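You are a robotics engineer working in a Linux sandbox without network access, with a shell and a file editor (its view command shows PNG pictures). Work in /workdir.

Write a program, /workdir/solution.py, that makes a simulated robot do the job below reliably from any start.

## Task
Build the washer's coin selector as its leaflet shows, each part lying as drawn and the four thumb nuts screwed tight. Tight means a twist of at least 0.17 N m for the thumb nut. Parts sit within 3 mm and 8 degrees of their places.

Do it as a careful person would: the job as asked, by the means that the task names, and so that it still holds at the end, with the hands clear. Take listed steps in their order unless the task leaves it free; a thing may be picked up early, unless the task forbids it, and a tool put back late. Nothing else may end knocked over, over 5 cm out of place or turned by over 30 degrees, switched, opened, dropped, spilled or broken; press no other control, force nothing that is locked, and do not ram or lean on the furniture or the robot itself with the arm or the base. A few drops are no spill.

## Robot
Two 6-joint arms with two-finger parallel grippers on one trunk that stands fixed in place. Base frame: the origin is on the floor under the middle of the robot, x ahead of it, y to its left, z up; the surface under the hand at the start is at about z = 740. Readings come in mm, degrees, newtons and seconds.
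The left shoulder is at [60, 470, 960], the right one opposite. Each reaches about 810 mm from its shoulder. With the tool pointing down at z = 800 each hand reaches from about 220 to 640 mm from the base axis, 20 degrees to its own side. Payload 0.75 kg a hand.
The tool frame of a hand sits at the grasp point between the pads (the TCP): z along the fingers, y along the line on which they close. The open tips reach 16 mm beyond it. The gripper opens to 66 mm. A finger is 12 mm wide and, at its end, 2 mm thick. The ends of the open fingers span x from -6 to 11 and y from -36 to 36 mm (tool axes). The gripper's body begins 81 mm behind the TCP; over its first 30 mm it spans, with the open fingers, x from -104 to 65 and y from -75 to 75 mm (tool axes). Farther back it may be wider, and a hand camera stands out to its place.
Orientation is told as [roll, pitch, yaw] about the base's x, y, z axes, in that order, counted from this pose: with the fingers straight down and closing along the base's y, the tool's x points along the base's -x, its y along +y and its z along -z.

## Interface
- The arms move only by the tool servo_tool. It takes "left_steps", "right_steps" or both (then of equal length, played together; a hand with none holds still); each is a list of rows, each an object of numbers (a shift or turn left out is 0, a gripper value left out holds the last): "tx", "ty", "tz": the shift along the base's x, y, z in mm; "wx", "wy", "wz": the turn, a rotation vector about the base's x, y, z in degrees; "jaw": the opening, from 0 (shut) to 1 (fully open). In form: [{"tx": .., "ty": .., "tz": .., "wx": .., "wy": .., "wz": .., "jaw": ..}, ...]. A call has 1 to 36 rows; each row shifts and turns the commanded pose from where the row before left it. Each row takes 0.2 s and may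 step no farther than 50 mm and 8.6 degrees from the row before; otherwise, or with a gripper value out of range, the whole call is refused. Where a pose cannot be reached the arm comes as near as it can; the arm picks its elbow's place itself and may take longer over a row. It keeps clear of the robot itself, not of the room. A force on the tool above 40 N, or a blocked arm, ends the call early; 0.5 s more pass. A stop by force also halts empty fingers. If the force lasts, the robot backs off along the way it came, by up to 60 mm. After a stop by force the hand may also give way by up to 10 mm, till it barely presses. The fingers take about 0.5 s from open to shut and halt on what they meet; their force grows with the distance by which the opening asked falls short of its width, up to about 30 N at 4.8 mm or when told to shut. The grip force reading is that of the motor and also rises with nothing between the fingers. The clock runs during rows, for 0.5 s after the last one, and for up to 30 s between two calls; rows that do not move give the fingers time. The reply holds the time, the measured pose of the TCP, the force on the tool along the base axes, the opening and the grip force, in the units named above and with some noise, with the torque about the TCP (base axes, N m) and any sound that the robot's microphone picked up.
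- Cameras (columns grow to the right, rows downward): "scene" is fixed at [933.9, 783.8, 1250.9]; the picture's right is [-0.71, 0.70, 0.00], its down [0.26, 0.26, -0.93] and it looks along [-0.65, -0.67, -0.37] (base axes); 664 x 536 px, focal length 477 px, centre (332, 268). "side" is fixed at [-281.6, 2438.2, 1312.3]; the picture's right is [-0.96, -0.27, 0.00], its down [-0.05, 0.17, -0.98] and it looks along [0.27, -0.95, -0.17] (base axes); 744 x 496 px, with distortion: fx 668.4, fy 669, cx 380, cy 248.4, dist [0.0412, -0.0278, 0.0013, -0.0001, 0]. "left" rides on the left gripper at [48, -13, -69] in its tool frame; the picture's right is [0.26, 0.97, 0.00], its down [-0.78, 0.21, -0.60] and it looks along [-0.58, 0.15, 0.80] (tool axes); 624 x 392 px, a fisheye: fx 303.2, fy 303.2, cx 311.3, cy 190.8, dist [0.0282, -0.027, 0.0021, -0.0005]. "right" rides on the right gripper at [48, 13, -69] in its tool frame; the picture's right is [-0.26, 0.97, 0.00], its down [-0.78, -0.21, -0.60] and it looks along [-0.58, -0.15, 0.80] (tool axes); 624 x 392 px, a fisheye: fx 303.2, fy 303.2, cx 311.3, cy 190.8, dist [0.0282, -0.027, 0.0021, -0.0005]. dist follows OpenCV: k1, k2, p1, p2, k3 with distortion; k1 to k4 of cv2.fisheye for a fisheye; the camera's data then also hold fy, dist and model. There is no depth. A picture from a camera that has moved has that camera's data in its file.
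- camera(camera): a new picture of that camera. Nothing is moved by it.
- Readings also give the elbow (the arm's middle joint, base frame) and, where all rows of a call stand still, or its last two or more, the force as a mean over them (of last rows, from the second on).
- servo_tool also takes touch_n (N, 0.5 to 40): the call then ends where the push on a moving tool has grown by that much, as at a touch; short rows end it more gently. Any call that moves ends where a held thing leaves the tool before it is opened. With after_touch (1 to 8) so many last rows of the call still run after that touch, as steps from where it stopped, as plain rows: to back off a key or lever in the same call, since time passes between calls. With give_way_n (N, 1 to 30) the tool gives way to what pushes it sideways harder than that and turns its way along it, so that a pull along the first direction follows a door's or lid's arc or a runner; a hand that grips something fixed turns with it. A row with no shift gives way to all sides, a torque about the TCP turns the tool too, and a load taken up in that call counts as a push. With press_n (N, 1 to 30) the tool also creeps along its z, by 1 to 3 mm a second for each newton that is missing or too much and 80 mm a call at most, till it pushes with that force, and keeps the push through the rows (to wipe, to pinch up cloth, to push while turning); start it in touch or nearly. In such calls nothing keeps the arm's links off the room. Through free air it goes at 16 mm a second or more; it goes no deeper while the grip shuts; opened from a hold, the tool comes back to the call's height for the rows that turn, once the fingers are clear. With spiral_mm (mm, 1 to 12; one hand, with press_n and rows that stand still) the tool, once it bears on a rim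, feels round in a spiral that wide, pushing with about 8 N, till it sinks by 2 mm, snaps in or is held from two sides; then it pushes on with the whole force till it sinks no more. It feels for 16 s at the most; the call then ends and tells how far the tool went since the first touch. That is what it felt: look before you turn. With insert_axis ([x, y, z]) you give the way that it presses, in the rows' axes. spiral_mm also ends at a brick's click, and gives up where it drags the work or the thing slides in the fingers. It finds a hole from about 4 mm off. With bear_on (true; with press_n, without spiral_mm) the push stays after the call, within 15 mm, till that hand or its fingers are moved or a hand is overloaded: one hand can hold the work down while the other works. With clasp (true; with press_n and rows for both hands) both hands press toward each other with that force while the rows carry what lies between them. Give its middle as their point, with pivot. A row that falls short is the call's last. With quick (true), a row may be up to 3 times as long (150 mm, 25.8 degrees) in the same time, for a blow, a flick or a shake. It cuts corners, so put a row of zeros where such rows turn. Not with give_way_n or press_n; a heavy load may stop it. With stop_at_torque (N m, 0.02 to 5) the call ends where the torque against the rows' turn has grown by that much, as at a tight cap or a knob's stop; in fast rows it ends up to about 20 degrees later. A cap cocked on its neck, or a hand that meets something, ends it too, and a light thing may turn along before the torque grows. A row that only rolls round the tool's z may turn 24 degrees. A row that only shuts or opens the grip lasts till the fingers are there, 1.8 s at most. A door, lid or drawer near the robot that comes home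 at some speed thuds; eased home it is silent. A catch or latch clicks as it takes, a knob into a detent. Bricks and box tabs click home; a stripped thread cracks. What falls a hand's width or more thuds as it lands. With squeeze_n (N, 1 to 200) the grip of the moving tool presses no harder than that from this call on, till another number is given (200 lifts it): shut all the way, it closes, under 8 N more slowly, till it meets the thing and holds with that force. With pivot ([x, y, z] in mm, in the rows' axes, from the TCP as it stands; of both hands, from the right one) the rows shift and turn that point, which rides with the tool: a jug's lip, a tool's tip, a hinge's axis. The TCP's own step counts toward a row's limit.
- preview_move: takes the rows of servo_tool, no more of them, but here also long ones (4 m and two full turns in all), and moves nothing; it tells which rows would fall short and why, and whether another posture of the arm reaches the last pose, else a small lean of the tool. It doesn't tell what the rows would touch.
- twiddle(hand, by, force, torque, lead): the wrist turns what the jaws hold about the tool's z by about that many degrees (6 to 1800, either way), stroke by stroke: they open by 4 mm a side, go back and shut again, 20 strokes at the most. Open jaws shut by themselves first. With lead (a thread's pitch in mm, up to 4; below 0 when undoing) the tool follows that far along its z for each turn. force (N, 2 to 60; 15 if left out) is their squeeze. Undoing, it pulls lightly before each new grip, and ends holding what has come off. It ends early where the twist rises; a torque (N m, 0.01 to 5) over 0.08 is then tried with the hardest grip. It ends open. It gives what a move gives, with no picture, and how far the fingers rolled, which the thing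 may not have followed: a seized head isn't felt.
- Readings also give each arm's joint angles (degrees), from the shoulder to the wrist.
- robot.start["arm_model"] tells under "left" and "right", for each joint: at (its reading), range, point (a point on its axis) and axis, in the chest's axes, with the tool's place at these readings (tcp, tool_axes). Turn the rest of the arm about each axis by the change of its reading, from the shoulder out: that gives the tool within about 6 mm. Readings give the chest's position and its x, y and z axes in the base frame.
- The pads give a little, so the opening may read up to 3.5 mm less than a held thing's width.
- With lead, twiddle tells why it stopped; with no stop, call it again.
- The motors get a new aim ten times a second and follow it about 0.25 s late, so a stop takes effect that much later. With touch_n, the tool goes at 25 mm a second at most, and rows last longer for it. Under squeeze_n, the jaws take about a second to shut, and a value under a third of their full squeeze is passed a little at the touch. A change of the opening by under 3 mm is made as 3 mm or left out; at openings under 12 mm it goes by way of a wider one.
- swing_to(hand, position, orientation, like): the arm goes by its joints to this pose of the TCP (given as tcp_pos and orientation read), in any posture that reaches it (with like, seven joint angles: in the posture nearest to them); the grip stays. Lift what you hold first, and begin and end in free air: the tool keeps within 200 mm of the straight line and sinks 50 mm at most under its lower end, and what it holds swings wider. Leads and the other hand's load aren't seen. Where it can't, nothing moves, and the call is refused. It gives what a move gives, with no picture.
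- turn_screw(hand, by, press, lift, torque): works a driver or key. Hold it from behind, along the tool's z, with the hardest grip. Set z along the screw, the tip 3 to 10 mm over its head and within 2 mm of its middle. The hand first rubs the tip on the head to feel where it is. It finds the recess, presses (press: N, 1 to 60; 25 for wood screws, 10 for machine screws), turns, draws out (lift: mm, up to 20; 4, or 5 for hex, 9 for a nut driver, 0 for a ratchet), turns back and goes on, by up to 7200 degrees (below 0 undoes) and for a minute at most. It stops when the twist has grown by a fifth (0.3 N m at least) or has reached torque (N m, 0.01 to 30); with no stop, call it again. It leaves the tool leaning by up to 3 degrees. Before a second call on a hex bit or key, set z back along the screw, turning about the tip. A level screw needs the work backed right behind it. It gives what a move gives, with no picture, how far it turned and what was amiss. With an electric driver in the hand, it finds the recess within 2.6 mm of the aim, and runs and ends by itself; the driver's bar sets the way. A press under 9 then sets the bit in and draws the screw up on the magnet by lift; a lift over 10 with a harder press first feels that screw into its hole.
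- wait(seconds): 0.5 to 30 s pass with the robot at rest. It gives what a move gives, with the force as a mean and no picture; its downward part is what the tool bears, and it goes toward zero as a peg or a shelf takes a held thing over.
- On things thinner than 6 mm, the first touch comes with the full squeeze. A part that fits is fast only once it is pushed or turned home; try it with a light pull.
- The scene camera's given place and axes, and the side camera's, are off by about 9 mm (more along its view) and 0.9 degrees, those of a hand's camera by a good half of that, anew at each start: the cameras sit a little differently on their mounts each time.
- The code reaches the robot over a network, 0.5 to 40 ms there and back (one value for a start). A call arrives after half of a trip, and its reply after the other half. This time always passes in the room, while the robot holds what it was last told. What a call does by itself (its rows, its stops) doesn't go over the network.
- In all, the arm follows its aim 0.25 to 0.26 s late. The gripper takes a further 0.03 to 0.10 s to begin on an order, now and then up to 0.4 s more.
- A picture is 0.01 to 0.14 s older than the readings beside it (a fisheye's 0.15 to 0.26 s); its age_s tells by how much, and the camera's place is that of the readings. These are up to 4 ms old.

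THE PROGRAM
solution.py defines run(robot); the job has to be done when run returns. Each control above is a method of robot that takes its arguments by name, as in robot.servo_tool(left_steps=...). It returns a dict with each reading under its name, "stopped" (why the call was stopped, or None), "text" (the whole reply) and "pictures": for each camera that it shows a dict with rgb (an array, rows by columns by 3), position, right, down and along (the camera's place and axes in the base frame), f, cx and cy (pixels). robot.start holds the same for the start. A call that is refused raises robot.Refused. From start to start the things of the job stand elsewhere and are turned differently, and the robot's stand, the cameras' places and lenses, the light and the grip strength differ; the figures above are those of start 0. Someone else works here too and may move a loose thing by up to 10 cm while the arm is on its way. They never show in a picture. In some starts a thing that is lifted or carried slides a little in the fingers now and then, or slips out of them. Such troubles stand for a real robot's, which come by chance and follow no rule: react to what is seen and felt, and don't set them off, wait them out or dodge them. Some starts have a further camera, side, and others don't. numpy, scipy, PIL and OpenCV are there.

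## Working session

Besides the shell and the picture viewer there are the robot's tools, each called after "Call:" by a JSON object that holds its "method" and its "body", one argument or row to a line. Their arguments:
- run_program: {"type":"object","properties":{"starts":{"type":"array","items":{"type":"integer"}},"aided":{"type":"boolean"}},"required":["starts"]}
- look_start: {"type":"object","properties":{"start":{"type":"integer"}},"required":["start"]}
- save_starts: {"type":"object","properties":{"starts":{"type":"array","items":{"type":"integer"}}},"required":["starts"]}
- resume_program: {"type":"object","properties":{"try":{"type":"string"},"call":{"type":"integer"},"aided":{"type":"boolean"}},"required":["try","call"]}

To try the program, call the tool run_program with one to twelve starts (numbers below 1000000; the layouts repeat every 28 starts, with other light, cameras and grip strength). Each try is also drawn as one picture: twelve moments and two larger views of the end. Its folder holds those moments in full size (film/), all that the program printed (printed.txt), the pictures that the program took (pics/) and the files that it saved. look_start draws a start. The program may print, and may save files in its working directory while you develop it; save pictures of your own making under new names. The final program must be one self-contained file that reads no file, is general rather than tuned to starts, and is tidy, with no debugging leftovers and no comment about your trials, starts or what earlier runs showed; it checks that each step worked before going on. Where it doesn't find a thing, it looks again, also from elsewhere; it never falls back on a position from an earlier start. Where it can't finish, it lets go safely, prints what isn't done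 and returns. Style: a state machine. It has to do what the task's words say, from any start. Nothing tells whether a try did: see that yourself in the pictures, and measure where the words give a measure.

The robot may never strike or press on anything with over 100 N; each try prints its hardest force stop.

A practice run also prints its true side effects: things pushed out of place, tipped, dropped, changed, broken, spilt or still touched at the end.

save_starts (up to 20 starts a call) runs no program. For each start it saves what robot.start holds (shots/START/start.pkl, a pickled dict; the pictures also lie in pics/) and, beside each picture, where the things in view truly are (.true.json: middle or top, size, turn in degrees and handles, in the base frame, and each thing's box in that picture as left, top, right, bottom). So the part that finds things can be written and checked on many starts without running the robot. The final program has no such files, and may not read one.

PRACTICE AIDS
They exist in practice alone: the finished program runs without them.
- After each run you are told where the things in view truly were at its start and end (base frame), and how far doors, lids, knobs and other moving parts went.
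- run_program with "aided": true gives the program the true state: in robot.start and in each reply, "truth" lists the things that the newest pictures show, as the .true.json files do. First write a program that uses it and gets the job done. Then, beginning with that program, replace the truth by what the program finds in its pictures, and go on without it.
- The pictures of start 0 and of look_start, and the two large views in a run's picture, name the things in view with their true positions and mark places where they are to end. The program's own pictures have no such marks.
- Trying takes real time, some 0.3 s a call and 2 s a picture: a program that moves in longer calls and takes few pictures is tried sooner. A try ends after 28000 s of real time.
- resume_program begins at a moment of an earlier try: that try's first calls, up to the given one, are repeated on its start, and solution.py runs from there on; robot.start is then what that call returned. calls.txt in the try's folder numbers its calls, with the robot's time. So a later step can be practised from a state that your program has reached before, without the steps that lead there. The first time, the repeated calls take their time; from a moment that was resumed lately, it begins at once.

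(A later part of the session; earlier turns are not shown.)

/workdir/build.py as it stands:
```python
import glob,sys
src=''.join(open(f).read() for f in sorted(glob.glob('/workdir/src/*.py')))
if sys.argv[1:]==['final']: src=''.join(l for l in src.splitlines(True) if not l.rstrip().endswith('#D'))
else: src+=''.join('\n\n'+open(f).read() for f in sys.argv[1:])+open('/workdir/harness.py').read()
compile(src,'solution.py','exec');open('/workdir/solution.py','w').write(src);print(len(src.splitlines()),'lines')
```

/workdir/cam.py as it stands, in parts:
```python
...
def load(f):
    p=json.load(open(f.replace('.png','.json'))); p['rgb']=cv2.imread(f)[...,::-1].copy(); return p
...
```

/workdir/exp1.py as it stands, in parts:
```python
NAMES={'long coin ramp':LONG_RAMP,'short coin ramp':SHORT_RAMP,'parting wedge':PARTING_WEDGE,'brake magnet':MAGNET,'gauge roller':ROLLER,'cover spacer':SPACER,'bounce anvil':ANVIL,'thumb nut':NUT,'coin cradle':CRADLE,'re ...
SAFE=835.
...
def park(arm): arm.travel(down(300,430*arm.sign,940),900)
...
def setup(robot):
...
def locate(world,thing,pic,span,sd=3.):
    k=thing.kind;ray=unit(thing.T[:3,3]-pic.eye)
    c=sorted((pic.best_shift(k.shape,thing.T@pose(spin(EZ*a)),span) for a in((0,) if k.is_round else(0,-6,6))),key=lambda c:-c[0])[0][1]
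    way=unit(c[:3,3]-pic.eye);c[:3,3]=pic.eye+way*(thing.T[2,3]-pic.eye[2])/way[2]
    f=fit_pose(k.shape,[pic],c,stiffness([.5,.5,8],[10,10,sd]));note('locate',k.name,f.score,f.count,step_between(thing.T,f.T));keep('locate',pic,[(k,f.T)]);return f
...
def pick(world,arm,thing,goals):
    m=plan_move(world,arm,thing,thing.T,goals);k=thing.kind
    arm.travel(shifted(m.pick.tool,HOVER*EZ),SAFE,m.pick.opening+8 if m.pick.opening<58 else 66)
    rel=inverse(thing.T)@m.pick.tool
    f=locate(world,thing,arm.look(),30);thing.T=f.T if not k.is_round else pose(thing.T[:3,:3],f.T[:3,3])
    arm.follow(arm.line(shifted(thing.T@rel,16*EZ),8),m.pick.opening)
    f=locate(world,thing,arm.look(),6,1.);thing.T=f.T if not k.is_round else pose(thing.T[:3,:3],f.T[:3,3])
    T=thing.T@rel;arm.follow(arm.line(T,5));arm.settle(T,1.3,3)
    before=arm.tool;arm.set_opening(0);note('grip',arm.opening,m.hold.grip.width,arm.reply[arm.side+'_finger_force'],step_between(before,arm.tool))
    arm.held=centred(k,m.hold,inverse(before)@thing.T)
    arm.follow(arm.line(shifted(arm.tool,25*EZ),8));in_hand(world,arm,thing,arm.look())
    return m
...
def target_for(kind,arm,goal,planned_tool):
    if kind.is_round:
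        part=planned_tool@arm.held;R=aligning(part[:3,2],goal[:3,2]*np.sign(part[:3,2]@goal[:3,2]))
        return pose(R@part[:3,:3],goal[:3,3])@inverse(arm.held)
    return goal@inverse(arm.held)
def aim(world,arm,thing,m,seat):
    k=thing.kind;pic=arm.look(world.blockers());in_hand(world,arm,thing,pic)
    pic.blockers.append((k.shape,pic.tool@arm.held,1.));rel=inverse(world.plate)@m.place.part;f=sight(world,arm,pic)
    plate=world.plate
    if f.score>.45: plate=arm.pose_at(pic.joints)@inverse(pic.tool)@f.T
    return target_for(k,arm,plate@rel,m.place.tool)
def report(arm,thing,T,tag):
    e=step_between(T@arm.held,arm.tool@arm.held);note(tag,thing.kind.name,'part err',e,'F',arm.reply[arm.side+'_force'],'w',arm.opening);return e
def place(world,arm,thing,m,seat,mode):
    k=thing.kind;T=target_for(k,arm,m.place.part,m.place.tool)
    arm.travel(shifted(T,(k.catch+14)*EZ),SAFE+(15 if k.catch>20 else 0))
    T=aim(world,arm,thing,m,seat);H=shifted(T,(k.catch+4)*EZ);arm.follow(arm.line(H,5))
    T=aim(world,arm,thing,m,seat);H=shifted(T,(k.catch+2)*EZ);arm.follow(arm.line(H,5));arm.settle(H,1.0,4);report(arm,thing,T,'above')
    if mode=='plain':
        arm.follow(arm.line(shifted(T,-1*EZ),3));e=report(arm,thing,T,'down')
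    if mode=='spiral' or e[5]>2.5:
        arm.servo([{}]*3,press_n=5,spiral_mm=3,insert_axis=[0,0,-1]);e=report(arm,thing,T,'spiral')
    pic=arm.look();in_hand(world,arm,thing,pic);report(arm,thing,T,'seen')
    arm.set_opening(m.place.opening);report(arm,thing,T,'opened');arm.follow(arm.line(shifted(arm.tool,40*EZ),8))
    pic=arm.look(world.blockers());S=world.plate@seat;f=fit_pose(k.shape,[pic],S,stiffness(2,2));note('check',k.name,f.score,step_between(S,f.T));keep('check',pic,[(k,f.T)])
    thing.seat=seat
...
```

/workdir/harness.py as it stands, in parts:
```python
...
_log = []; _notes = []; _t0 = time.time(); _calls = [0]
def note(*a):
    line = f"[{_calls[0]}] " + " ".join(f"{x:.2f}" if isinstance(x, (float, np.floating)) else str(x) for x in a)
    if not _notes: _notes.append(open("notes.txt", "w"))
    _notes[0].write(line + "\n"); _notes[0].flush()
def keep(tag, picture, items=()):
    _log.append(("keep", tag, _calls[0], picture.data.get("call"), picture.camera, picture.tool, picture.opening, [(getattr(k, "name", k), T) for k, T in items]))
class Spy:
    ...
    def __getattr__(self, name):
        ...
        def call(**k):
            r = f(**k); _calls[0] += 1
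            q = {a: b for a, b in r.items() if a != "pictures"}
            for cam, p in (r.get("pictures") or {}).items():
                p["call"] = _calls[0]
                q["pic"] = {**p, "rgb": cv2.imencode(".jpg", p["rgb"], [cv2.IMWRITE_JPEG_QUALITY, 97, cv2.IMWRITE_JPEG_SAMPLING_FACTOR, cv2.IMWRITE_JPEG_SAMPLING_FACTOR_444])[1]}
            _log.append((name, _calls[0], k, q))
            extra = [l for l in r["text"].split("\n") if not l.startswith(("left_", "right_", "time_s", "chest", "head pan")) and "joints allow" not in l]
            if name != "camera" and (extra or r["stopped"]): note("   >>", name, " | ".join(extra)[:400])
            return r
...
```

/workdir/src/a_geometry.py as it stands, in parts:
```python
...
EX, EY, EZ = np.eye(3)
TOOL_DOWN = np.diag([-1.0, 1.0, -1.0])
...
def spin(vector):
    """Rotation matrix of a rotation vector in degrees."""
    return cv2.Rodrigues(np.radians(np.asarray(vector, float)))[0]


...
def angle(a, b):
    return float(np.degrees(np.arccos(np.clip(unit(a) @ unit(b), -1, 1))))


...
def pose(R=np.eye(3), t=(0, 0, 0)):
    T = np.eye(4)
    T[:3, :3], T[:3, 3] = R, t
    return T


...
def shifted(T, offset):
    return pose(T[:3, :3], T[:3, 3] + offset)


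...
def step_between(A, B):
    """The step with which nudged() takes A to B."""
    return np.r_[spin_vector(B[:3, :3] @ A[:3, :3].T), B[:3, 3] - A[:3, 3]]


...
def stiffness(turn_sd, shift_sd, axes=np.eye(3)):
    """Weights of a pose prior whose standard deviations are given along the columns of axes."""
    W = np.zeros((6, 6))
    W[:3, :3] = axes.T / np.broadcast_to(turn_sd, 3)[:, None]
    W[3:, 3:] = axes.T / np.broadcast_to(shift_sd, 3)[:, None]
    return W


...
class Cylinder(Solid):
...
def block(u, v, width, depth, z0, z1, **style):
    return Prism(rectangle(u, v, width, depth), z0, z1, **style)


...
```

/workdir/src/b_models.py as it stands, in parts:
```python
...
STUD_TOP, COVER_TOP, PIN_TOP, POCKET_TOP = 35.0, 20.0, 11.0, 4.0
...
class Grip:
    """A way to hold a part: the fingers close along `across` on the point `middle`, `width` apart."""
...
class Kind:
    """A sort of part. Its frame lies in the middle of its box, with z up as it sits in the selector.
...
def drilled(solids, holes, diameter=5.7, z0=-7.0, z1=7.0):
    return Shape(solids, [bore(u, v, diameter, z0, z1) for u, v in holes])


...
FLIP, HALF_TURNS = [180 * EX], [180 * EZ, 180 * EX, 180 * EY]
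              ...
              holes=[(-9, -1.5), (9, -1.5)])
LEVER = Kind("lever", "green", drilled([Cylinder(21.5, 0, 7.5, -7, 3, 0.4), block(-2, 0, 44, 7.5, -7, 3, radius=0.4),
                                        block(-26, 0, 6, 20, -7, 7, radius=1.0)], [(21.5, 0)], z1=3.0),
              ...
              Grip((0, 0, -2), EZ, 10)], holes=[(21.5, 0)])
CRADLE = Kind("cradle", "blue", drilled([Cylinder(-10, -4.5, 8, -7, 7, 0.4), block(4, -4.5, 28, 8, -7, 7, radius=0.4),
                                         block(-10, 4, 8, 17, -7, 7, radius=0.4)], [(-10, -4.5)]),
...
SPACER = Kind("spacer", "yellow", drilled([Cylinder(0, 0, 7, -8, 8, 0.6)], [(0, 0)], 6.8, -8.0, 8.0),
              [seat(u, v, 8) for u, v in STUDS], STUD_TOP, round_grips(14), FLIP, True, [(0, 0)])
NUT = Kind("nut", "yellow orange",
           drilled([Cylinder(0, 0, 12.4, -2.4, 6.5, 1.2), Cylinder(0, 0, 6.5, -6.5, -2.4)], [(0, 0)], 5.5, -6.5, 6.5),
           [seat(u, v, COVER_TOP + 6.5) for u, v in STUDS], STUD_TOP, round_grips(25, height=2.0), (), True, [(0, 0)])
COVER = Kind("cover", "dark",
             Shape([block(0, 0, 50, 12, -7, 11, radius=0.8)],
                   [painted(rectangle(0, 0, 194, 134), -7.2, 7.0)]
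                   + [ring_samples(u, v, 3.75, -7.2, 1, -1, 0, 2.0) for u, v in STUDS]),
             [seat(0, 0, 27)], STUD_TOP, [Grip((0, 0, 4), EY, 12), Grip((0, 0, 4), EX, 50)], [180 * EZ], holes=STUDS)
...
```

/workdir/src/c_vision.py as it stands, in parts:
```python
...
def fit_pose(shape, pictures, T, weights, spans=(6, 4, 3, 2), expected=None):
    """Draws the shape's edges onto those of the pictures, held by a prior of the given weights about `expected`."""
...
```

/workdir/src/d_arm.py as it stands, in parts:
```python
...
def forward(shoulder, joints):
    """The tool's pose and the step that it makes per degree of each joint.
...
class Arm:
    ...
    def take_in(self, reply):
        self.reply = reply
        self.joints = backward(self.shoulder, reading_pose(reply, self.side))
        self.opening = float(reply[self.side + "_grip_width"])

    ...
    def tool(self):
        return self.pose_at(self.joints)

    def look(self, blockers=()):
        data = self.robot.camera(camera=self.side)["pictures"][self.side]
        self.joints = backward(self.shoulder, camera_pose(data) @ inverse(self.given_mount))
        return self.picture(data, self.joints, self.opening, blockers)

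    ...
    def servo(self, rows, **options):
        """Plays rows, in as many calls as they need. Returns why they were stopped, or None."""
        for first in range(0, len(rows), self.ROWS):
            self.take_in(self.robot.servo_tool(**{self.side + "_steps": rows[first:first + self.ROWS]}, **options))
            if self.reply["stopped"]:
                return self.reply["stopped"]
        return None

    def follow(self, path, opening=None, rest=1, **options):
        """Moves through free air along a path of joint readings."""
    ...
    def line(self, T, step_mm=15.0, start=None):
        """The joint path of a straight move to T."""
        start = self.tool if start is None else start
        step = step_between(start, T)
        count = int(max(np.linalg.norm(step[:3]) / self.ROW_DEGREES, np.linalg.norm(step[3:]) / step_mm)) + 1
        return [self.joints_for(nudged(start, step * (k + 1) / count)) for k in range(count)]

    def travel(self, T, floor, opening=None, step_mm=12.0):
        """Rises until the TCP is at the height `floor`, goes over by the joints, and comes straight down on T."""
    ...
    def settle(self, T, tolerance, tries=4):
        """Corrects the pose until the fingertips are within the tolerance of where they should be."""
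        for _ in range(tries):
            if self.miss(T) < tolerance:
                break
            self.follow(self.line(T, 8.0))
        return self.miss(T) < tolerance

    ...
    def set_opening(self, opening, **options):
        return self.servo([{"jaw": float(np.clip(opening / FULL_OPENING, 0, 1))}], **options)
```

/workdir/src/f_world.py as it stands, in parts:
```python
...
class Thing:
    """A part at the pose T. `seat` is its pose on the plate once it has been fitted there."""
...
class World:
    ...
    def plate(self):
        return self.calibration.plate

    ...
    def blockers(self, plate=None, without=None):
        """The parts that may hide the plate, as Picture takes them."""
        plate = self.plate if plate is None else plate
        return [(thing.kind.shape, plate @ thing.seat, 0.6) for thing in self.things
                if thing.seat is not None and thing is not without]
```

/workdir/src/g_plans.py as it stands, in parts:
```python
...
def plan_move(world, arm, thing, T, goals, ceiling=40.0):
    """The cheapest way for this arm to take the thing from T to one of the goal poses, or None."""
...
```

View /workdir/runs/011_start25/film.png

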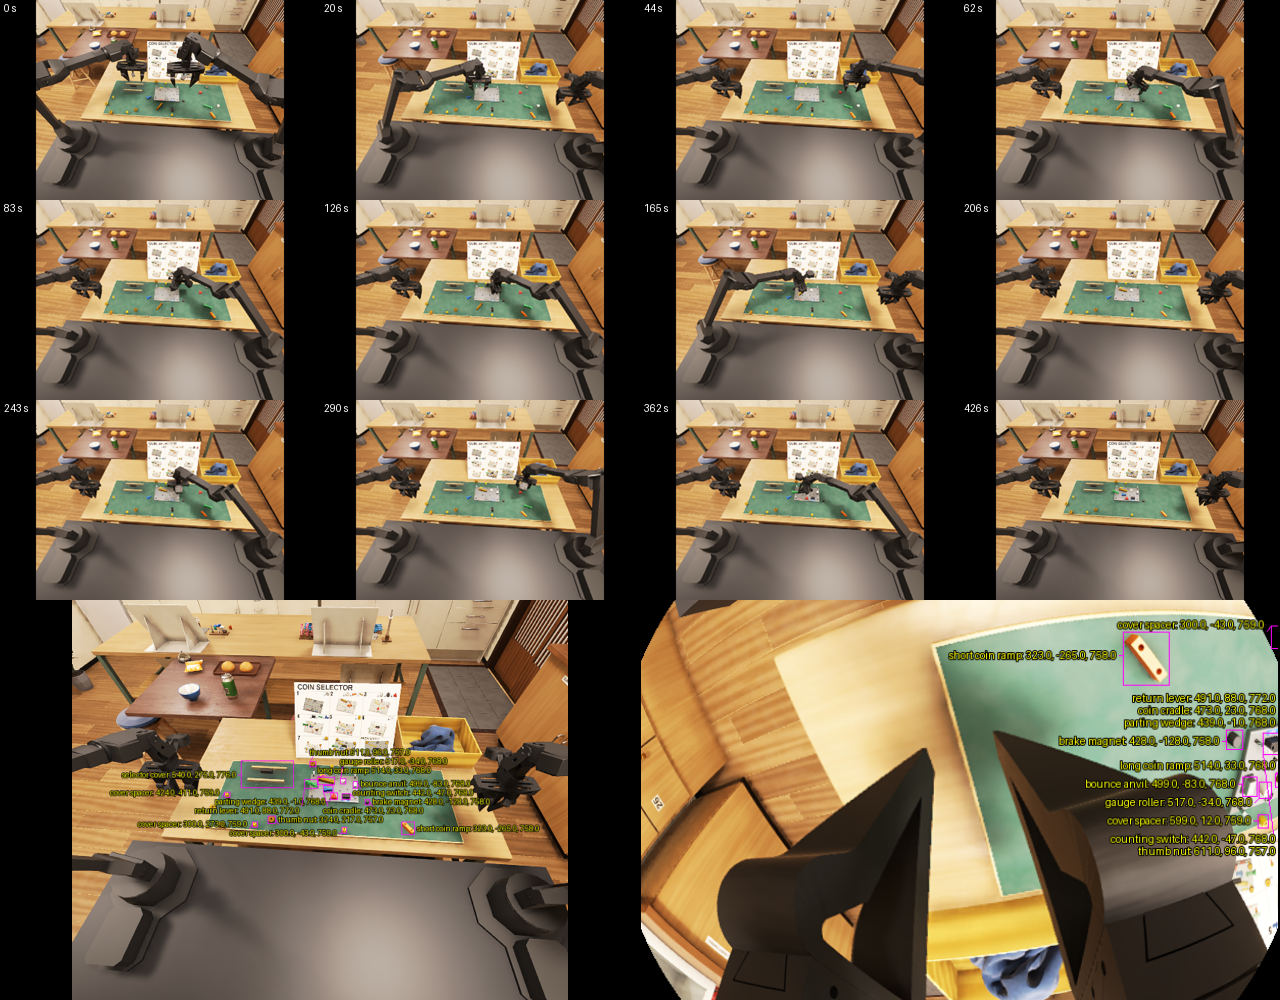

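```bash
cd /workdir; grep -v "joints allow" runs/011_start25/notes.txt | cut -c1-240 | sed -n '98,330p' | grep -v "sight\|in hand\|locate" | head -170
```

```text
[92] follow left 5 want [ 0.   -3.31 -0.04 -2.94  3.12  3.17] miss [ 0.19 -0.16 -0.65 -0.96  0.19  1.08] mm [ 2.58 -2.93  4.32] 
[95] follow left 58 want [  21.57   34.32  -70.    -43.31   52.49 -243.81] miss [ 0.12  1.12 -0.74  0.33  0.05  0.08] mm [ 1.06  2.03 -8.52] 
[97] follow left 2 want [ 0.04  0.77 -0.77 -1.15 -0.37 -0.08] miss [-0.13  1.32 -2.99  0.51  0.99 -1.08] mm [ 3.05 -2.44  1.43] 
[99] follow left 2 want [ 0.24 -0.69  2.09 -1.25 -1.1   1.17] miss [-0.24 -0.22  0.1  -0.02  0.08 -0.18] mm [-1.87 -2.03  1.87] 
[100] follow left 2 want [ 0.24  0.22 -0.1   0.02 -0.08  0.18] miss [ 0.13  0.94 -1.58 -0.1   0.41  0.38] mm [ 2.31 -0.46 -1.33] 
[101] follow left 2 want [-0.13 -0.94  1.58  0.1  -0.41 -0.38] miss [ 0.08  0.7  -1.24  0.19  0.64 -0.5 ] mm [ 1.18  0.55 -1.13] 
[102] follow left 2 want [-0.08 -0.7   1.24 -0.19 -0.64  0.5 ] miss [-0.14 -0.17  0.27 -0.21  0.1  -0.11] mm [-2.17 -1.2   0.62] 
[103] follow left 2 want [ 0.14  0.17 -0.27  0.21 -0.1   0.11] miss [ 0.11 -0.15  0.55 -0.01 -0.61  0.38] mm [ 1.26  0.87 -1.29] 
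[103] above long ramp part err [-0.11 -0.29  0.04  1.33  0.85 11.71] F [-1.4, 1.1, 1.6] w 11.20
[104] follow left 6 want [-0.11  1.44 -0.46 -0.16 -0.64  0.26] miss [ 0.02 -0.88  0.7  -0.01 -0.22  0.09] mm [ 0.77 -0.2   5.8 ] 
[104] down long ramp part err [-0.23 -0.35  0.04  0.85 -0.25  4.82] F [1.6, -0.9, 2.9] w 11.20
[105] spiral long ramp part err [-1.51  0.21  0.37  1.72 -0.64 -1.32] F [7.5, -6.3, 7.3] w 11.20
[106] seen long ramp part err [-1.56  0.27  0.36  0.59  0.51 -2.07] F [7.5, -6.3, 7.3] w 11.20
[107] opened long ramp part err [-1.44  0.09  0.42  2.06 -0.63 -0.81] F [-13.9, 9.6, 1.8] w 20.20
[108] follow left 7 want [ 0.   -3.33 -1.04  0.59  3.87 -2.1 ] miss [ 1.57  0.03  0.39  0.73 -0.35 -0.65] mm [12.62 14.96 -3.5 ] 
[109] check long ramp 0.65 [ 0.05 -0.06 -0.15  0.29  0.57 -1.01]
[109] ===== anvil right 1.50 lean 0.02
[110] follow left 34 want [ 24.02 -81.47  98.29  26.65  -9.19  96.51] miss [-0.15 -0.87 -0.62  0.    0.29  0.02] mm [ 2.57 -1.08  6.66] 
[111] follow right 22 want [  6.09  64.19 -65.34   0.18   2.2  138.52] miss [-0.44 -0.03  1.87  1.18 -2.81 -0.73] mm [-0.31 -0.5  -8.7 ] 
[113] follow right 3 want [ 0.08  1.63 -0.08 -1.45 -0.2   0.79] miss [ 0.13  0.33 -0.78 -0.09  0.5  -0.1 ] mm [1.47 1.36 0.69] 
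[115] follow right 5 want [-0.71  1.58  0.94  1.8  -2.1   0.02] miss [ 0.35  0.06  0.45 -0.22 -0.1   0.46] mm [-3.1   1.81 -2.67] 
[116] follow right 2 want [-0.35 -0.06 -0.45  0.22  0.1  -0.46] miss [ 0.02  0.01 -0.51  0.07  0.25 -0.  ] mm [1.91 0.95 2.3 ] 
[117] follow right 2 want [-0.02 -0.01  0.51 -0.07 -0.25  0.  ] miss [-0.01 -0.2  -0.15 -0.02 -0.17 -0.09] mm [2.1  0.43 2.56] 
[118] follow right 2 want [0.01 0.2  0.15 0.02 0.17 0.09] miss [-0.05  0.31  0.22  0.02  0.1  -0.15] mm [-2.53 -1.04 -3.93] 
[119] grip 12.70 14 32.00 [-0.08  0.08 -0.3  -0.1  -0.1  -0.3 ]
[120] follow right 5 want [-0.   -2.5  -0.38 -0.03  2.88  0.08] miss [-0.01 -0.2  -0.19  0.    0.26 -0.1 ] mm [0.76 0.13 2.78] 
[123] follow right 47 want [  26.76   15.81  -31.47   -0.15   18.53 -287.11] miss [ 0.11 -0.23  0.48 -0.49 -0.26  0.18] mm [-0.01 -0.81 -0.2 ] 
[125] follow right 3 want [-0.28  2.62 -3.89  0.41  1.86  0.24] miss [ 0.21  0.57 -1.13  0.24  0.73  0.17] mm [-1.58  2.61  0.02] 
[127] follow right 2 want [ 0.87 -0.43  0.79 -3.02 -1.06 -0.02] miss [ 0.08  0.54 -0.98  0.55  0.69  0.11] mm [-1.67  2.13 -0.5 ] 
[128] follow right 2 want [-0.08 -0.54  0.98 -0.55 -0.69 -0.11] miss [ 0.19  0.22 -0.34  0.25  0.21 -0.01] mm [-1.79  2.09 -0.55] 
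[129] follow right 2 want [-0.19 -0.22  0.34 -0.25 -0.21  0.01] miss [ 0.35  0.17 -0.41 -0.26  0.37 -0.28] mm [-1.8   1.96  0.39] 
[130] follow right 2 want [-0.35 -0.17  0.41  0.26 -0.37  0.28] miss [ 0.3   0.12 -0.36 -0.09  0.27  0.24] mm [-1.59  2.17  0.6 ] 
[131] follow right 2 want [-0.3  -0.12  0.36  0.09 -0.27 -0.24] miss [ 0.3   0.19 -0.51 -0.09  0.35  0.24] mm [-1.49  2.27  0.7 ] 
[131] above anvil part err [-0.1  -0.05  0.06 -1.47  2.24  6.71] F [7.4, 10.3, -4.3] w 12.70
[132] follow right 4 want [-0.3   0.34  0.81  0.09 -1.18 -0.21] miss [ 0.17 -0.83  0.84  0.32 -0.28 -0.09] mm [-2.    1.96  4.13] 
[132] down anvil part err [ 0.42  0.02  0.21 -2.01  2.1   3.13] F [-14.1, -8.2, 11.7] w 12.70
[133] spiral anvil part err [ 0.22  0.43 -0.17 -2.41  1.96 -0.34] F [5.5, 4.6, 1.7] w 12.90
[134] seen anvil part err [ 0.14  0.41 -0.16 -2.51  1.08  0.05] F [5.5, 4.6, 1.7] w 12.90
[135] opened anvil part err [ 0.22  0.43 -0.17 -2.4   1.95 -0.36] F [0.3, -0.5, 0.5] w 21.80
[136] follow right 7 want [ 0.   -2.36 -3.    0.    5.35 -0.11] miss [ 0.03  0.05 -1.85 -0.03  0.75  0.  ] mm [3.   3.01 8.97] 
[137] check anvil 0.76 [-2.5  15.59  0.89 -2.04  0.08 -6.13]
[137] ===== magnet right 5.03 lean 24.98
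[139] follow right 41 want [ -8.7  -28.22  63.09  33.43 -44.47 232.26] miss [ 0.19 -0.33  0.14  0.05  0.04  0.15] mm [-1.32  1.31  2.21] 
[141] follow right 5 want [-0.55  3.27  1.09  2.22 -3.25 -3.7 ] miss [ 0.06  0.21 -0.36 -0.19  0.33  0.18] mm [ 0.07  0.76 -0.31] 
[143] follow right 6 want [-0.06  2.63  0.47  2.08 -2.59 -2.75] miss [-0.02 -0.63 -0.04  0.05  0.56  0.08] mm [0.2  1.09 5.59] 
[144] follow right 2 want [ 0.02  0.63  0.04 -0.05 -0.56 -0.08] miss [-0.01 -0.61 -0.05  0.06  0.49 -0.01] mm [0.4  1.18 5.48] 
[145] follow right 2 want [ 0.01  0.61  0.05 -0.06 -0.49  0.01] miss [-0.02 -0.59 -0.06  0.05  0.18  0.44] mm [1.5  1.24 5.34] 
[146] follow right 2 want [ 0.02  0.59  0.06 -0.05 -0.18 -0.44] miss [-0.05 -0.59 -0.02  0.24  0.16  0.25] mm [1.51 1.25 5.36] 
[147] grip 32.20 16 0.10 [-0.14  0.53  0.46 -2.72 -0.11  0.57]
[148] follow right 5 want [-0.   -3.17  0.   -2.    2.58  2.72] miss [-0.02 -0.8  -0.19  0.08 -0.34  0.06] mm [4.2  2.14 7.8 ] 
[151] follow right 67 want [  14.71   25.8   -53.09  -48.41   13.47 -231.47] miss [ 0.05  0.3  -0.07  0.09 -0.25  0.31] mm [-0.45  0.88 -2.72] 
[153] follow right 3 want [-0.06  0.97 -0.51 -0.13 -0.4  -0.19] miss [ 0.09  0.29 -0.29  0.32  0.37 -0.34] mm [-1.83  0.65 -2.18] 
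[155] follow right 2 want [ 0.49 -2.61  6.19 -2.92 -6.01  3.28] miss [-0.19  0.4  -1.16  0.62  0.25 -0.76] mm [2.65 1.84 2.11] 
[156] follow right 2 want [ 0.19 -0.4   1.16 -0.62 -0.25  0.76] miss [ 0.11 -0.05 -0.01 -0.35 -0.02  0.73] mm [0.05 0.57 0.98] 
[156] above magnet part err [ 0.16 -0.2  -0.44  0.13  0.55  7.02] F [16.1, 19.0, -5.3] w 33.00
[157] follow right 4 want [-0.11  0.72  0.07  0.17 -0.68 -0.46] miss [ 0.1  -0.36  0.9  -0.16 -0.42  0.27] mm [-1.93 -0.59 -0.94] 
[157] down magnet part err [-0.06  0.05  0.03 -1.95 -0.6  -1.95] F [1.3, 2.2, 4.5] w 33.00
[158] seen magnet part err [-0.15 -0.1  -0.04 -1.71 -1.5  -1.84] F [1.3, 2.2, 4.5] w 33.00
[159] opened magnet part err [-0.17  0.13 -0.01 -2.29 -0.74 -3.26] F [-3.7, -4.1, 3.1] w 24.10
[160] follow right 7 want [ 0.   -3.52 -0.94  1.03  4.28 -1.64] miss [-0.02  0.14 -0.22  0.15  0.06 -0.32] mm [ 0.13  0.4  -0.42] 
[161] check magnet 0.73 [ 1.41 -0.39  0.53  1.18 -1.39  3.25]
[161] ===== wedge right 1.73 lean 4.97
[162] follow right 13 want [-22.47 -19.68  35.89  11.97   2.75   6.57] miss [ 0.09 -0.04 -0.71 -0.38  0.71  0.22] mm [2.   0.47 3.6 ] 
[164] follow right 5 want [-0.36  1.72  2.68  0.06 -4.24  1.2 ] miss [ 0.04  0.15 -0.06  0.51 -0.19 -0.12] mm [-0.26  1.82 -1.05] 
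[166] follow right 5 want [-0.12  1.83  0.05 -0.12 -1.65 -0.25] miss [ 0.17 -0.03 -0.12  0.03 -0.03  0.12] mm [0.25 1.86 0.79] 
[167] follow right 2 want [-0.17  0.03  0.12 -0.03  0.03 -0.12] miss [ 0.01  0.02  0.05 -0.01 -0.07 -0.19] mm [-0.2  -0.02 -0.4 ] 
[168] grip 22.70 24 32.50 [-0.09  0.04 -0.01 -0.22 -0.9  -0.7 ]
[169] follow right 5 want [ 0.   -2.78 -0.4   0.2   3.17 -0.32] miss [-0.04 -0.35  0.2  -0.01  0.1   0.17] mm [-0.42 -0.63  2.09] 
[172] follow right 43 want [ 24.52  21.92 -43.     8.07  19.59 270.37] miss [ 0.02  0.78 -1.08 -0.01  0.81 -0.09] mm [-0.18  0.05 -2.56] 
[174] follow right 3 want [ 0.09  3.68 -6.18 -0.33  4.38  1.04] miss [ 0.02 -0.17  0.69 -0.   -0.4  -0.01] mm [-0.83 -0.78 -1.85] 
[176] follow right 2 want [ 0.39  0.64 -1.39 -1.    0.89  0.42] miss [ 0.3   0.52 -1.   -0.09  0.61  0.43] mm [-1.8   2.35 -0.21] 
[177] follow right 2 want [-0.3  -0.52  1.    0.09 -0.61 -0.43] miss [-0.18  0.   -0.25  0.01 -0.2  -0.06] mm [2.56 0.19 1.35] 
[178] follow right 2 want [ 0.18 -0.    0.25 -0.01  0.2   0.06] miss [-0.08 -0.03 -0.19  0.14  0.75 -0.01] mm [-0.79 -1.51  1.26] 
[179] follow right 2 want [ 0.08  0.03  0.19 -0.14 -0.75  0.01] miss [ 0.03 -0.24  0.46  0.08 -0.61  0.14] mm [0.09 1.01 0.16] 
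[180] follow right 2 want [-0.03  0.24 -0.46 -0.08  0.61 -0.14] miss [ 0.02  0.23  0.05  0.1  -0.18 -0.29] mm [-0.63  0.15 -2.69] 
[180] above wedge part err [-0.02  0.13  0.29 -0.69  0.14  3.31] F [-15.0, -18.5, 1.3] w 22.70
[181] follow right 3 want [-0.02  0.3   0.23 -0.09 -0.64  0.26] miss [ 0.07  0.11 -0.35  0.03  0.56  0.09] mm [-1.14 -0.05  0.63] 
[181] down wedge part err [-0.23  0.24 -0.01 -1.21 -0.11 -0.38] F [-12.3, -14.7, 3.8] w 22.70
[182] seen wedge part err [-0.18  0.21 -0.   -0.76 -0.91 -0.44] F [-12.3, -14.7, 3.8] w 22.70
[183] opened wedge part err [-0.44  0.05  0.08 -0.38 -1.1  -1.42] F [-3.7, -4.7, 2.9] w 32.80
[184] follow right 7 want [-0.   -2.49 -2.75 -0.03  5.24  0.17] miss [ 0.02  0.24 -0.91 -0.07  0.11  0.16] mm [1.68 1.95 2.33] 
[185] check wedge 0.70 [ 3.53 -0.26 -0.05  0.61 -0.11  1.52]
[185] ===== switch right 0.30 lean 0.01
[187] follow right 41 want [   6.08  -20.13   42.4    -1.84  -19.85 -268.49] miss [ 0.36 -0.32  0.26 -0.24 -0.08  0.4 ] mm [-2.27  1.07  1.67] 
[189] follow right 5 want [-0.48  2.66  0.51  0.4  -2.93  0.64] miss [ 0.03  0.26 -0.36  0.3   0.13 -0.3 ] mm [-0.46  1.48 -0.66] 
[191] follow right 4 want [-0.13  1.45  0.36  0.03 -1.86 -0.65] miss [ 0.04  0.36 -0.61  0.22  0.56  0.29] mm [-0.47  1.11 -0.5 ] 
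[192] grip 15.10 16 32.00 [ 0.1  -0.1  -0.    0.21  0.08 -0.11]
[193] follow right 5 want [-0.   -2.6  -0.38 -0.01  2.98  0.02] miss [-0.22 -0.08  0.03  0.3  -0.06 -0.56] mm [ 1.04 -0.37  0.59] 
[195] follow right 18 want [ -7.67  11.04 -23.57  -0.53  12.95  86.78] miss [ 0.22  0.59 -0.85 -0.46  0.83  0.32] mm [-0.67  0.21 -1.52] 
[197] follow right 3 want [-0.4   0.42  0.97  0.78 -2.24 -0.67] miss [ 0.02 -0.1   0.36 -0.02 -0.54 -0.06] mm [ 0.14  0.35 -0.85] 
[199] follow right 2 want [-0.14  0.5  -0.81  0.39  0.77 -0.1 ] miss [-0.1  -0.09  0.49  0.22 -0.48  0.08] mm [-0.14 -0.58 -1.54] 
[199] above switch part err [ 0.2   0.09 -0.25 -0.16 -0.54 11.47] F [-12.8, -13.9, 0.6] w 15.10
[200] follow right 6 want [ 0.1   1.33 -0.14 -0.21 -1.1  -0.1 ] miss [-0.04  0.45 -1.22  0.02  1.05 -0.08] mm [1.   0.69 1.58] 
[200] down switch part err [-0.19  0.21  0.04  0.95  0.65  0.57] F [-9.4, -12.0, 3.1] w 15.10
[201] seen switch part err [-0.26  0.17  0.02  0.55  0.3   0.51] F [-9.4, -12.0, 3.1] w 15.10
[202] opened switch part err [-0.09  0.1   0.24  1.18  0.96  0.26] F [-9.4, -10.8, 2.6] w 24.10
[203] follow right 7 want [ 0.   -3.22 -1.59 -0.01  4.81  0.06] miss [-0.   -0.02  0.04 -0.03 -0.09 -0.05] mm [ 0.2   0.02 -0.04] 
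[204] check switch 0.83 [ 0.56 -0.12  0.43  1.15 -0.01 -0.68]
[204] ===== lever right 7.85 lean 35.01
[205] follow right 31 want [ -9.06 -13.7   36.24 -17.62   7.93 197.67] miss [ 0.06  0.14 -0.8   0.3   0.95  0.12] mm [0.29 1.91 2.59] 
[207] follow right 4 want [-0.37  1.73  1.71  0.43 -3.67  1.11] miss [ 0.22  0.03 -0.16 -0.04  0.26 -0.15] mm [-0.51  1.24  0.65] 
[209] follow right 4 want [ 0.07  1.92 -0.49 -0.   -1.67  0.44] miss [ 0.   -0.06  0.32  0.15 -0.09  0.26] mm [-1.59 -0.58 -0.59] 
[210] follow right 2 want [-0.    0.06 -0.32 -0.15  0.09 -0.26] miss [ 0.03  0.08 -0.    0.08  0.05  0.23] mm [-0.57  0.1  -0.51] 
[211] grip 14.70 15 31.80 [ 0.02 -0.2   0.11  0.49 -0.14 -0.22]
[212] follow right 5 want [ 0.   -3.03  0.09  0.12  2.82 -0.84] miss [-0.02 -0.42  0.02  0.22 -0.21  0.02] mm [0.82 1.42 2.25] 
[214] follow right 35 want [   6.4    22.22  -43.7    48.21  -32.15 -215.72] miss [-0.19 -0.18  1.61  1.04 -1.17 -1.64] mm [-0.62 -2.32 -5.82] 
[216] follow right 2 want [ 0.1   1.32 -1.93 -0.42  0.52  0.86] miss [-0.13 -0.31  0.64  0.44 -0.14 -0.33] mm [-0.27 -1.25  0.15] 
[218] follow right 2 want [ 0.13  0.62 -0.85 -0.38  0.09  0.29] miss [-0.05  0.06 -0.46  0.22  0.13  0.14] mm [1.08 1.12 2.49] 
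[219] follow right 2 want [ 0.05 -0.06  0.46 -0.22 -0.13 -0.14] miss [ 0.11 -0.09 -0.26 -0.28 -0.19  0.1 ] mm [0.88 1.5  2.61] 
[220] follow right 2 want [-0.11  0.09  0.26  0.28  0.19 -0.1 ] miss [ 0.06 -0.04 -0.19  0.1  -0.26  0.  ] mm [0.8  1.61 2.15] 
[221] follow right 2 want [-0.06  0.04  0.19 -0.1   0.26 -0.  ] miss [ 0.01  0.15 -0.58  0.13  0.24  0.02] mm [0.48 1.43 1.99] 
[222] follow right 2 want [-0.01 -0.15  0.58 -0.13 -0.24 -0.02] miss [ 0.08 -0.39  0.33 -0.08 -0.17 -0.1 ] mm [-0.33  0.44  2.45] 
[222] above lever part err [ 0.07 -0.27  0.09 -0.31  0.46 15.48] F [18.4, 18.9, -2.9] w 13.70
[223] follow right 7 want [-0.08  1.87 -0.54  0.66 -0.9  -0.8 ] miss [-0.01 -1.16 -0.17  0.65  0.22  0.06] mm [ 1.61  3.81 15.4 ] 
[223] down lever part err [ 1.27 -0.32 -0.13  1.75  4.1  14.98] F [-11.1, -11.2, 17.1] w 13.70
[224] spiral lever part err [ 1.24 -0.96 -3.83  2.69  2.66 14.82] F [9.3, 9.3, 8.2] w 13.70
[225] seen lever part err [ 1.17 -0.99 -3.86  2.31  2.25 14.84] F [9.3, 9.3, 8.2] w 13.70
[226] opened lever part err [ 1.25 -0.8  -3.81  2.04  2.58 15.35] F [-5.4, -5.2, 0.9] w 22.70
[227] follow right 7 want [ 0.   -3.69 -0.59 -2.13  3.64  3.1 ] miss [ 0.12 -1.86  7.12  3.16 -5.48 -4.46] mm [ -6.85  -5.67 -15.26] 
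[228] check lever 0.21 [ 1.18  0.31  0.57 -0.62 -0.09  0.37]
[228] ===== cradle left 1.51 lean 10.00
[229] follow right 25 want [-35.79 -72.27  76.96 -33.67  22.63  69.17] miss [ 0.57 -2.13  0.9   0.12 -0.36  0.62] mm [-3.57  2.21  4.67] 
[230] follow left 17 want [-35.31  57.35 -52.48  11.09  -4.23 -80.79] miss [ 0.39  0.95  0.32 -1.48 -0.91  1.1 ] mm [ -2.27   0.42 -10.62] 
[232] follow left 4 want [-0.74  2.72 -1.9   2.65 -1.22 -1.77] miss [ 0.13  0.13 -0.62 -0.31  0.41  0.1 ] mm [ 1.54 -0.95  1.47] 
[234] follow left 5 want [-0.41  1.73  0.54  1.21 -2.16 -1.04] miss [-0.32 -0.29  0.43  0.34 -0.18 -0.54] mm [-1.94 -0.88  0.9 ] 
[235] follow left 2 want [ 0.32  0.29 -0.43 -0.34  0.18  0.54] miss [ 0.19  0.17 -0.25 -0.36  0.17  0.38] mm [ 0.62  0.38 -0.59] 
[236] grip 34.90 36 31.50 [ 0.27 -0.04  0.15  0.84  0.49  0.31]
[237] follow left 5 want [-0.   -2.62 -0.35 -0.39  2.9   0.76] miss [ 0.1  -0.59  0.16 -0.08 -0.46  0.07] mm [ 1.92 -1.18  4.5 ] 
[239] follow left 16 want [ -4.98  19.95 -40.74  -5.21  15.73  40.34] miss [-0.23  1.3  -1.32  0.3   0.99 -0.1 ] mm [-1.89  0.2  -6.79] 
[241] follow left 2 want [ 0.22  0.23  0.23 -0.29 -1.07 -0.17] miss [-0.06 -0.04 -0.15  0.27 -0.02  0.04] mm [ 0.8  -0.46  1.39] 
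[243] follow left 2 want [ 0.04  0.47 -0.39 -0.14  0.16 -0.22] miss [-0.09  0.08 -0.26  0.04 -0.02 -0.04] mm [ 0.02 -1.26  0.66] 
[244] follow left 2 want [ 0.09 -0.08  0.26 -0.04  0.02  0.04] miss [ 0.07 -0.34  0.45 -0.33 -0.27  0.17] mm [-0.33 -0.23  1.1 ] 
[244] above cradle part err [-0.31  0.15 -0.09 -0.37 -0.31 14.09] F [18.1, -20.7, -5.1] w 34.90
[245] follow left 7 want [-0.07  1.4   0.13  0.39 -1.36 -0.39] miss [ 0.08 -0.23  0.53 -0.05 -0.43 -0.1 ] mm [ 0.43  0.54 -0.29] 
[245] down cradle part err [-0.15 -0.04  0.14  0.44  0.51 -1.29] F [2.5, -2.5, 4.0] w 34.90
[246] seen cradle part err [-0.18 -0.03  0.13  0.77  0.76 -1.19] F [2.5, -2.5, 4.0] w 34.90
[247] opened cradle part err [ 0.06  0.15  0.07  0.01  1.08 -4.03] F [-12.5, 13.4, 1.9] w 43.80
[248] follow left 7 want [ 0.   -2.68 -2.36 -0.15  5.    0.65] miss [-0.12  0.55 -1.64  0.2   0.97 -0.12] mm [ 0.73 -1.62  3.02] 
[249] check cradle 0.85 [ 0.59 -1.85  0.8   0.8   0.66  0.69]
[250] follow left 34 want [ 40.25 -79.5   99.89  -7.18 -14.57  40.67] miss [-0.46 -1.7   0.02  0.02 -0.18 -0.31] mm [ 0.66 -2.05  7.15] 
[251] follow right 2 want [-0.57  2.14 -0.91 -0.1   0.37 -0.6 ] miss [ 0.03  1.41 -0.23 -0.09  0.32  0.43] mm [-0.34 -0.23 -4.89] 
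```

```bash
cd /workdir; python3 - <<'E'
import pickle
L=pickle.load(open('runs/011_start25/log.pkl','rb'))
for e in L:
    if e[0]=='servo_tool' and e[1] in(58,60): print(e[2],'\n',e[3]['text'],'\n',list(e[3].keys()))
E
cat runs/011_start25/printed.txt | tail -20; sed -n 50,64p runs/011_start25/calls.txt
```

```text
{'right_steps': [{}, {}, {}], 'press_n': 5, 'spiral_mm': 3, 'insert_axis': [0, 0, -1]} 
 time_s: 104.9
left_tcp_pos: [288.7, 424.2, 941.5]
left_orientation: [-2.4, 0.8, -1.7]
left_force: [0.8, -0.5, -0.2]
left_mean force: [1.02, -0.28, -0.51]
left_wrist_torque: [-0.02, -0.02, 0.02]
left_grip_width: 65.9
left_finger_force: 0.1
left_joint angles: [9.2, -18.5, 0.0, 132.6, 2.7, 66.5, 6.4]
left_elbow: [21.9, 476.1, 1262.7]
right_tcp_pos: [512.4, -36.2, 780.4]
right_orientation: [0.8, 13.5, -102.2]
right_force: [-18.6, -4.3, 6.0]
right_mean force: [-0.54, 3.74, 8.48]
right_wrist_torque: [0.37, -0.08, -0.06]
right_grip_width: 16.8
right_finger_force: 31.7
right_joint angles: [41.5, 63.2, 0.0, 39.9, 8.0, 65.6, 141.1]
right_elbow: [281.2, -275.0, 1042.0]
right joints allow a turn about the tool's z of: [30.0, -310.0]
the right tool went since the first touch: [1.4, -0.6, -0.9]
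chest position: [-0.1, 0.2, 960.1]
chest axes: [[1.0, 0.0, 0.0001], [0.0, 1.0, -0.0002], [-0.0001, 0.0002, 1.0]]
head pan, tilt: [3.8, 53.4] 
 ['stopped', 'text', 'time_s', 'left_tcp_pos', 'left_orientation', 'left_force', 'left_mean force', 'left_wrist_torque', 'left_grip_width', 'left_finger_force', 'left_joint angles', 'left_elbow', 'right_tcp_pos', 'right_orientation', 'right_force', 'right_mean force', 'right_wrist_torque', 'right_grip_width', 'right_finger_force', 'right_joint angles', 'right_elbow', "right joints allow a turn about the tool's z of", 'the right tool went since the first touch', 'chest position', 'chest axes', 'head pan, tilt', 'truth']
{'right_steps': [{'jaw': 0.3939393939393939}]} 
 time_s: 106.1
left_tcp_pos: [288.7, 424.2, 941.5]
left_orientation: [-2.4, 0.8, -1.7]
left_force: [1.3, -0.2, 0.2]
left_mean force: [0.78, -0.24, -0.52]
left_wrist_torque: [-0.01, -0.02, 0.02]
left_grip_width: 65.9
left_finger_force: 0.1
left_joint angles: [9.2, -18.5, 0.0, 132.6, 2.7, 66.5, 6.4]
left_elbow: [21.9, 476.1, 1262.7]
right_tcp_pos: [517.1, -44.2, 777.2]
right_orientation: [0.8, 13.0, -101.9]
right_force: [-3.8, 5.7, 6.9]
right_mean force: [-5.89, 4.6, 7.23]
right_wrist_torque: [0.01, -0.17, 0.18]
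right_grip_width: 27.3
right_finger_force: 4.9
right_joint angles: [40.7, 63.4, 0.0, 40.1, 7.9, 65.8, 140.0]
right_elbow: [283.9, -277.9, 1041.0]
right joints allow a turn about the tool's z of: [30.0, -310.0]
chest position: [-0.3, 0.1, 960.1]
chest axes: [[1.0, 0.0, 0.0003], [0.0, 1.0, -0.0001], [-0.0003, 0.0001, 1.0]]
head pan, tilt: [3.8, 53.4] 
 ['stopped', 'text', 'time_s', 'left_tcp_pos', 'left_orientation', 'left_force', 'left_mean force', 'left_wrist_torque', 'left_grip_width', 'left_finger_force', 'left_joint angles', 'left_elbow', 'right_tcp_pos', 'right_orientation', 'right_force', 'right_mean force', 'right_wrist_torque', 'right_grip_width', 'right_finger_force', 'right_joint angles', 'right_elbow', "right joints allow a turn about the tool's z of", 'chest position', 'chest axes', 'head pan, tilt', 'truth']
calls 251 real 569 cpu 9
50 77.8 s servo_tool
51 77.8 s camera
52 83.1 s servo_tool
53 83.1 s camera
54 84.3 s servo_tool
55 84.3 s camera
56 85.5 s servo_tool
57 87.2 s servo_tool
58 104.9 s servo_tool
59 104.9 s camera
60 106.1 s servo_tool
61 108.0 s servo_tool
62 108.0 s camera
63 114.2 s servo_tool
64 114.2 s camera
```

```bash
cd /workdir; python3 - <<'E'
import re
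p='src/b_models.py';s=open(p).read()
a=s.index('LEVER = Kind(');b=s.index('CRADLE = Kind(')
s=s[:a]+'''LEVER = Kind("lever", "green", drilled([Cylinder(21, 0, 8, -7, 7, 0.4), block(-2, 0, 44, 8, -7, 7, radius=0.4),
                                        block(-26, 0, 6, 20, -7, 7, radius=1.0)], [(21, 0)]),
             [seat(-87, -8, 7)], PIN_TOP,
             [Grip((6, 0, 0), EY, 8), Grip((0, 0, 0), EX, 58), Grip((0, 0, 0), EZ, 14)], FLIP, holes=[(21, 0)])
'''+s[b:]
open(p,'w').write(s)
p='harness.py';s=open(p).read()
s=s.replace('''and "joints allow" not in l]''','''and "joints allow" not in l and "stops so far" not in l]''')
open(p,'w').write(s)
p='src/d_arm.py';s=open(p).read()
s+='''
    def relax(self):
        """Makes the command agree with the arm again after the robot has felt its way by itself."""
        T = forward(self.shoulder, self.joints + self.SAG)[0]
        angles = Rotation.from_matrix(T[:3, :3] @ TOOL_DOWN).as_euler("xyz", degrees=True)
        self.take_in(self.robot.swing_to(hand=self.side, position=T[:3, 3].tolist(), orientation=angles.tolist(),
                                         like=list(self.reply[self.side + "_joint angles"])))
        self.wound = np.zeros(6)
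'''
open(p,'w').write(s)
E
grep -n "joints allow" harness.py | cut -c1-200
cat > exp2.py <<'E'
def place2(world,arm,thing,m,seat):
    k=thing.kind;T=target_for(k,arm,m.place.part,m.place.tool)
    catch=k.catch-(seat[2,3]-k.half_height if k is NUT else COVER_TOP-4 if k is COVER else 0)
    arm.travel(shifted(T,(catch+14)*EZ),SAFE+(15 if k.catch>20 else 0))
    T=aim(world,arm,thing,m,seat);H=shifted(T,(catch+5)*EZ);arm.follow(arm.line(H,5))
    for attempt in range(3):
        T=aim(world,arm,thing,m,seat);H=shifted(T,(catch+2)*EZ);arm.settle(H,0.9,5);report(arm,thing,H,'above')
        arm.follow(arm.line(shifted(T,(catch-7)*EZ),2.5));e=report(arm,thing,T,'down')
        T2=aim(world,arm,thing,m,seat);e=report(arm,thing,T2,'seen')
        if k is NUT: return T
        if e[5]<catch-3.5: break
        if attempt==1:
            arm.servo([{}]*3,press_n=5,spiral_mm=3,insert_axis=[0,0,-1]);e=report(arm,thing,T,'spiral')
            arm.relax();e=report(arm,thing,T,'relaxed')
            if e[5]<catch-3.5: break
        arm.follow(arm.line(shifted(T,(catch+3)*EZ),4))
    arm.follow(arm.line(shifted(T,-1*EZ),4));e=report(arm,thing,T,'down2')
    arm.servo([{}]*4,press_n=5,insert_axis=[0,0,-1]);e=report(arm,thing,T,'pressed')
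    T2=aim(world,arm,thing,m,seat);e=report(arm,thing,T2,'seen')
    arm.relax();e=report(arm,thing,T,'relaxed')
    arm.set_opening(m.place.opening);report(arm,thing,T,'opened');arm.follow(arm.line(shifted(arm.tool,45*EZ),8))
    pic=arm.look(world.blockers());S=world.plate@seat;f=fit_pose(k.shape,[pic],S,stiffness(2,2));note('check',k.name,f.score,step_between(S,f.T));keep('check',pic,[(k,f.T)])
    thing.seat=seat
def add_truth(world,robot):
    for e in _log:
        if e[0]=='camera':
            for t in e[3].get('truth',[]):
                if t['name'] in NAMES and not any(np.linalg.norm(q.T[:3,3]-t['centre'])<5 for q in world.things): world.things.append(Thing(NAMES[t['name']],pose(spin(EZ*t['yaw']),t['centre'])))
def choose(world,arms,kind,seat):
    plans=[(plan_move(world,a,t,t.T,[world.plate@seat]),t) for a in arms for t in world.things if t.kind is kind and t.seat is None]
    plans=[p for p in plans if p[0]]
    if not plans: note('no plan',kind.name);return None,None
    m,thing=min(plans,key=lambda p:p[0].cost);arm=m.arm;note('=====',kind.name,arm.side,m.cost,'lean',angle(m.place.tool[:3,2],-EZ))
    other=arms[1-arms.index(arm)]
    if abs(other.tool[1,3])<380: park(other)
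    return pick(world,arm,thing,[world.plate@seat]),thing
def run(robot):
    world,arms=setup(robot);add_truth(world,robot)
    for k in (SPACER,COVER):
        for seat in k.seats:
            m,thing=choose(world,arms,k,seat)
            if m: place2(world,m.arm,thing,m,seat)
    for seat in NUT.seats[2:3]:
        m,thing=choose(world,arms,NUT,seat);arm=m.arm
        T=place2(world,arm,thing,m,seat)
        for by,kw in((180,dict(lead=1)),(720,dict(lead=1))):
            arm.take_in(robot.twiddle(hand=arm.side,by=by,**kw));report(arm,thing,T,'twiddled');pic=arm.look()
            note([t for t in _log[-1][3].get('truth',[]) if 'nut' in t['name']])
E
python3 - <<'E'
s=open('/workdir/exp1.py').read();open('/workdir/exp1a.py','w').write(s[:s.index('def place(')].replace("f=locate(world,thing,arm.look(),30);","f=locate(world,thing,arm.look(),30,1.);"))
E
python3 build.py exp1a.py exp2.py
```

```text
24:            extra = [l for l in r["text"].split("\n") if not l.startswith(("left_", "right_", "time_s", "chest", "head pan")) and "joints allow" not in l and "stops so far" not in l]
1243 lines
```

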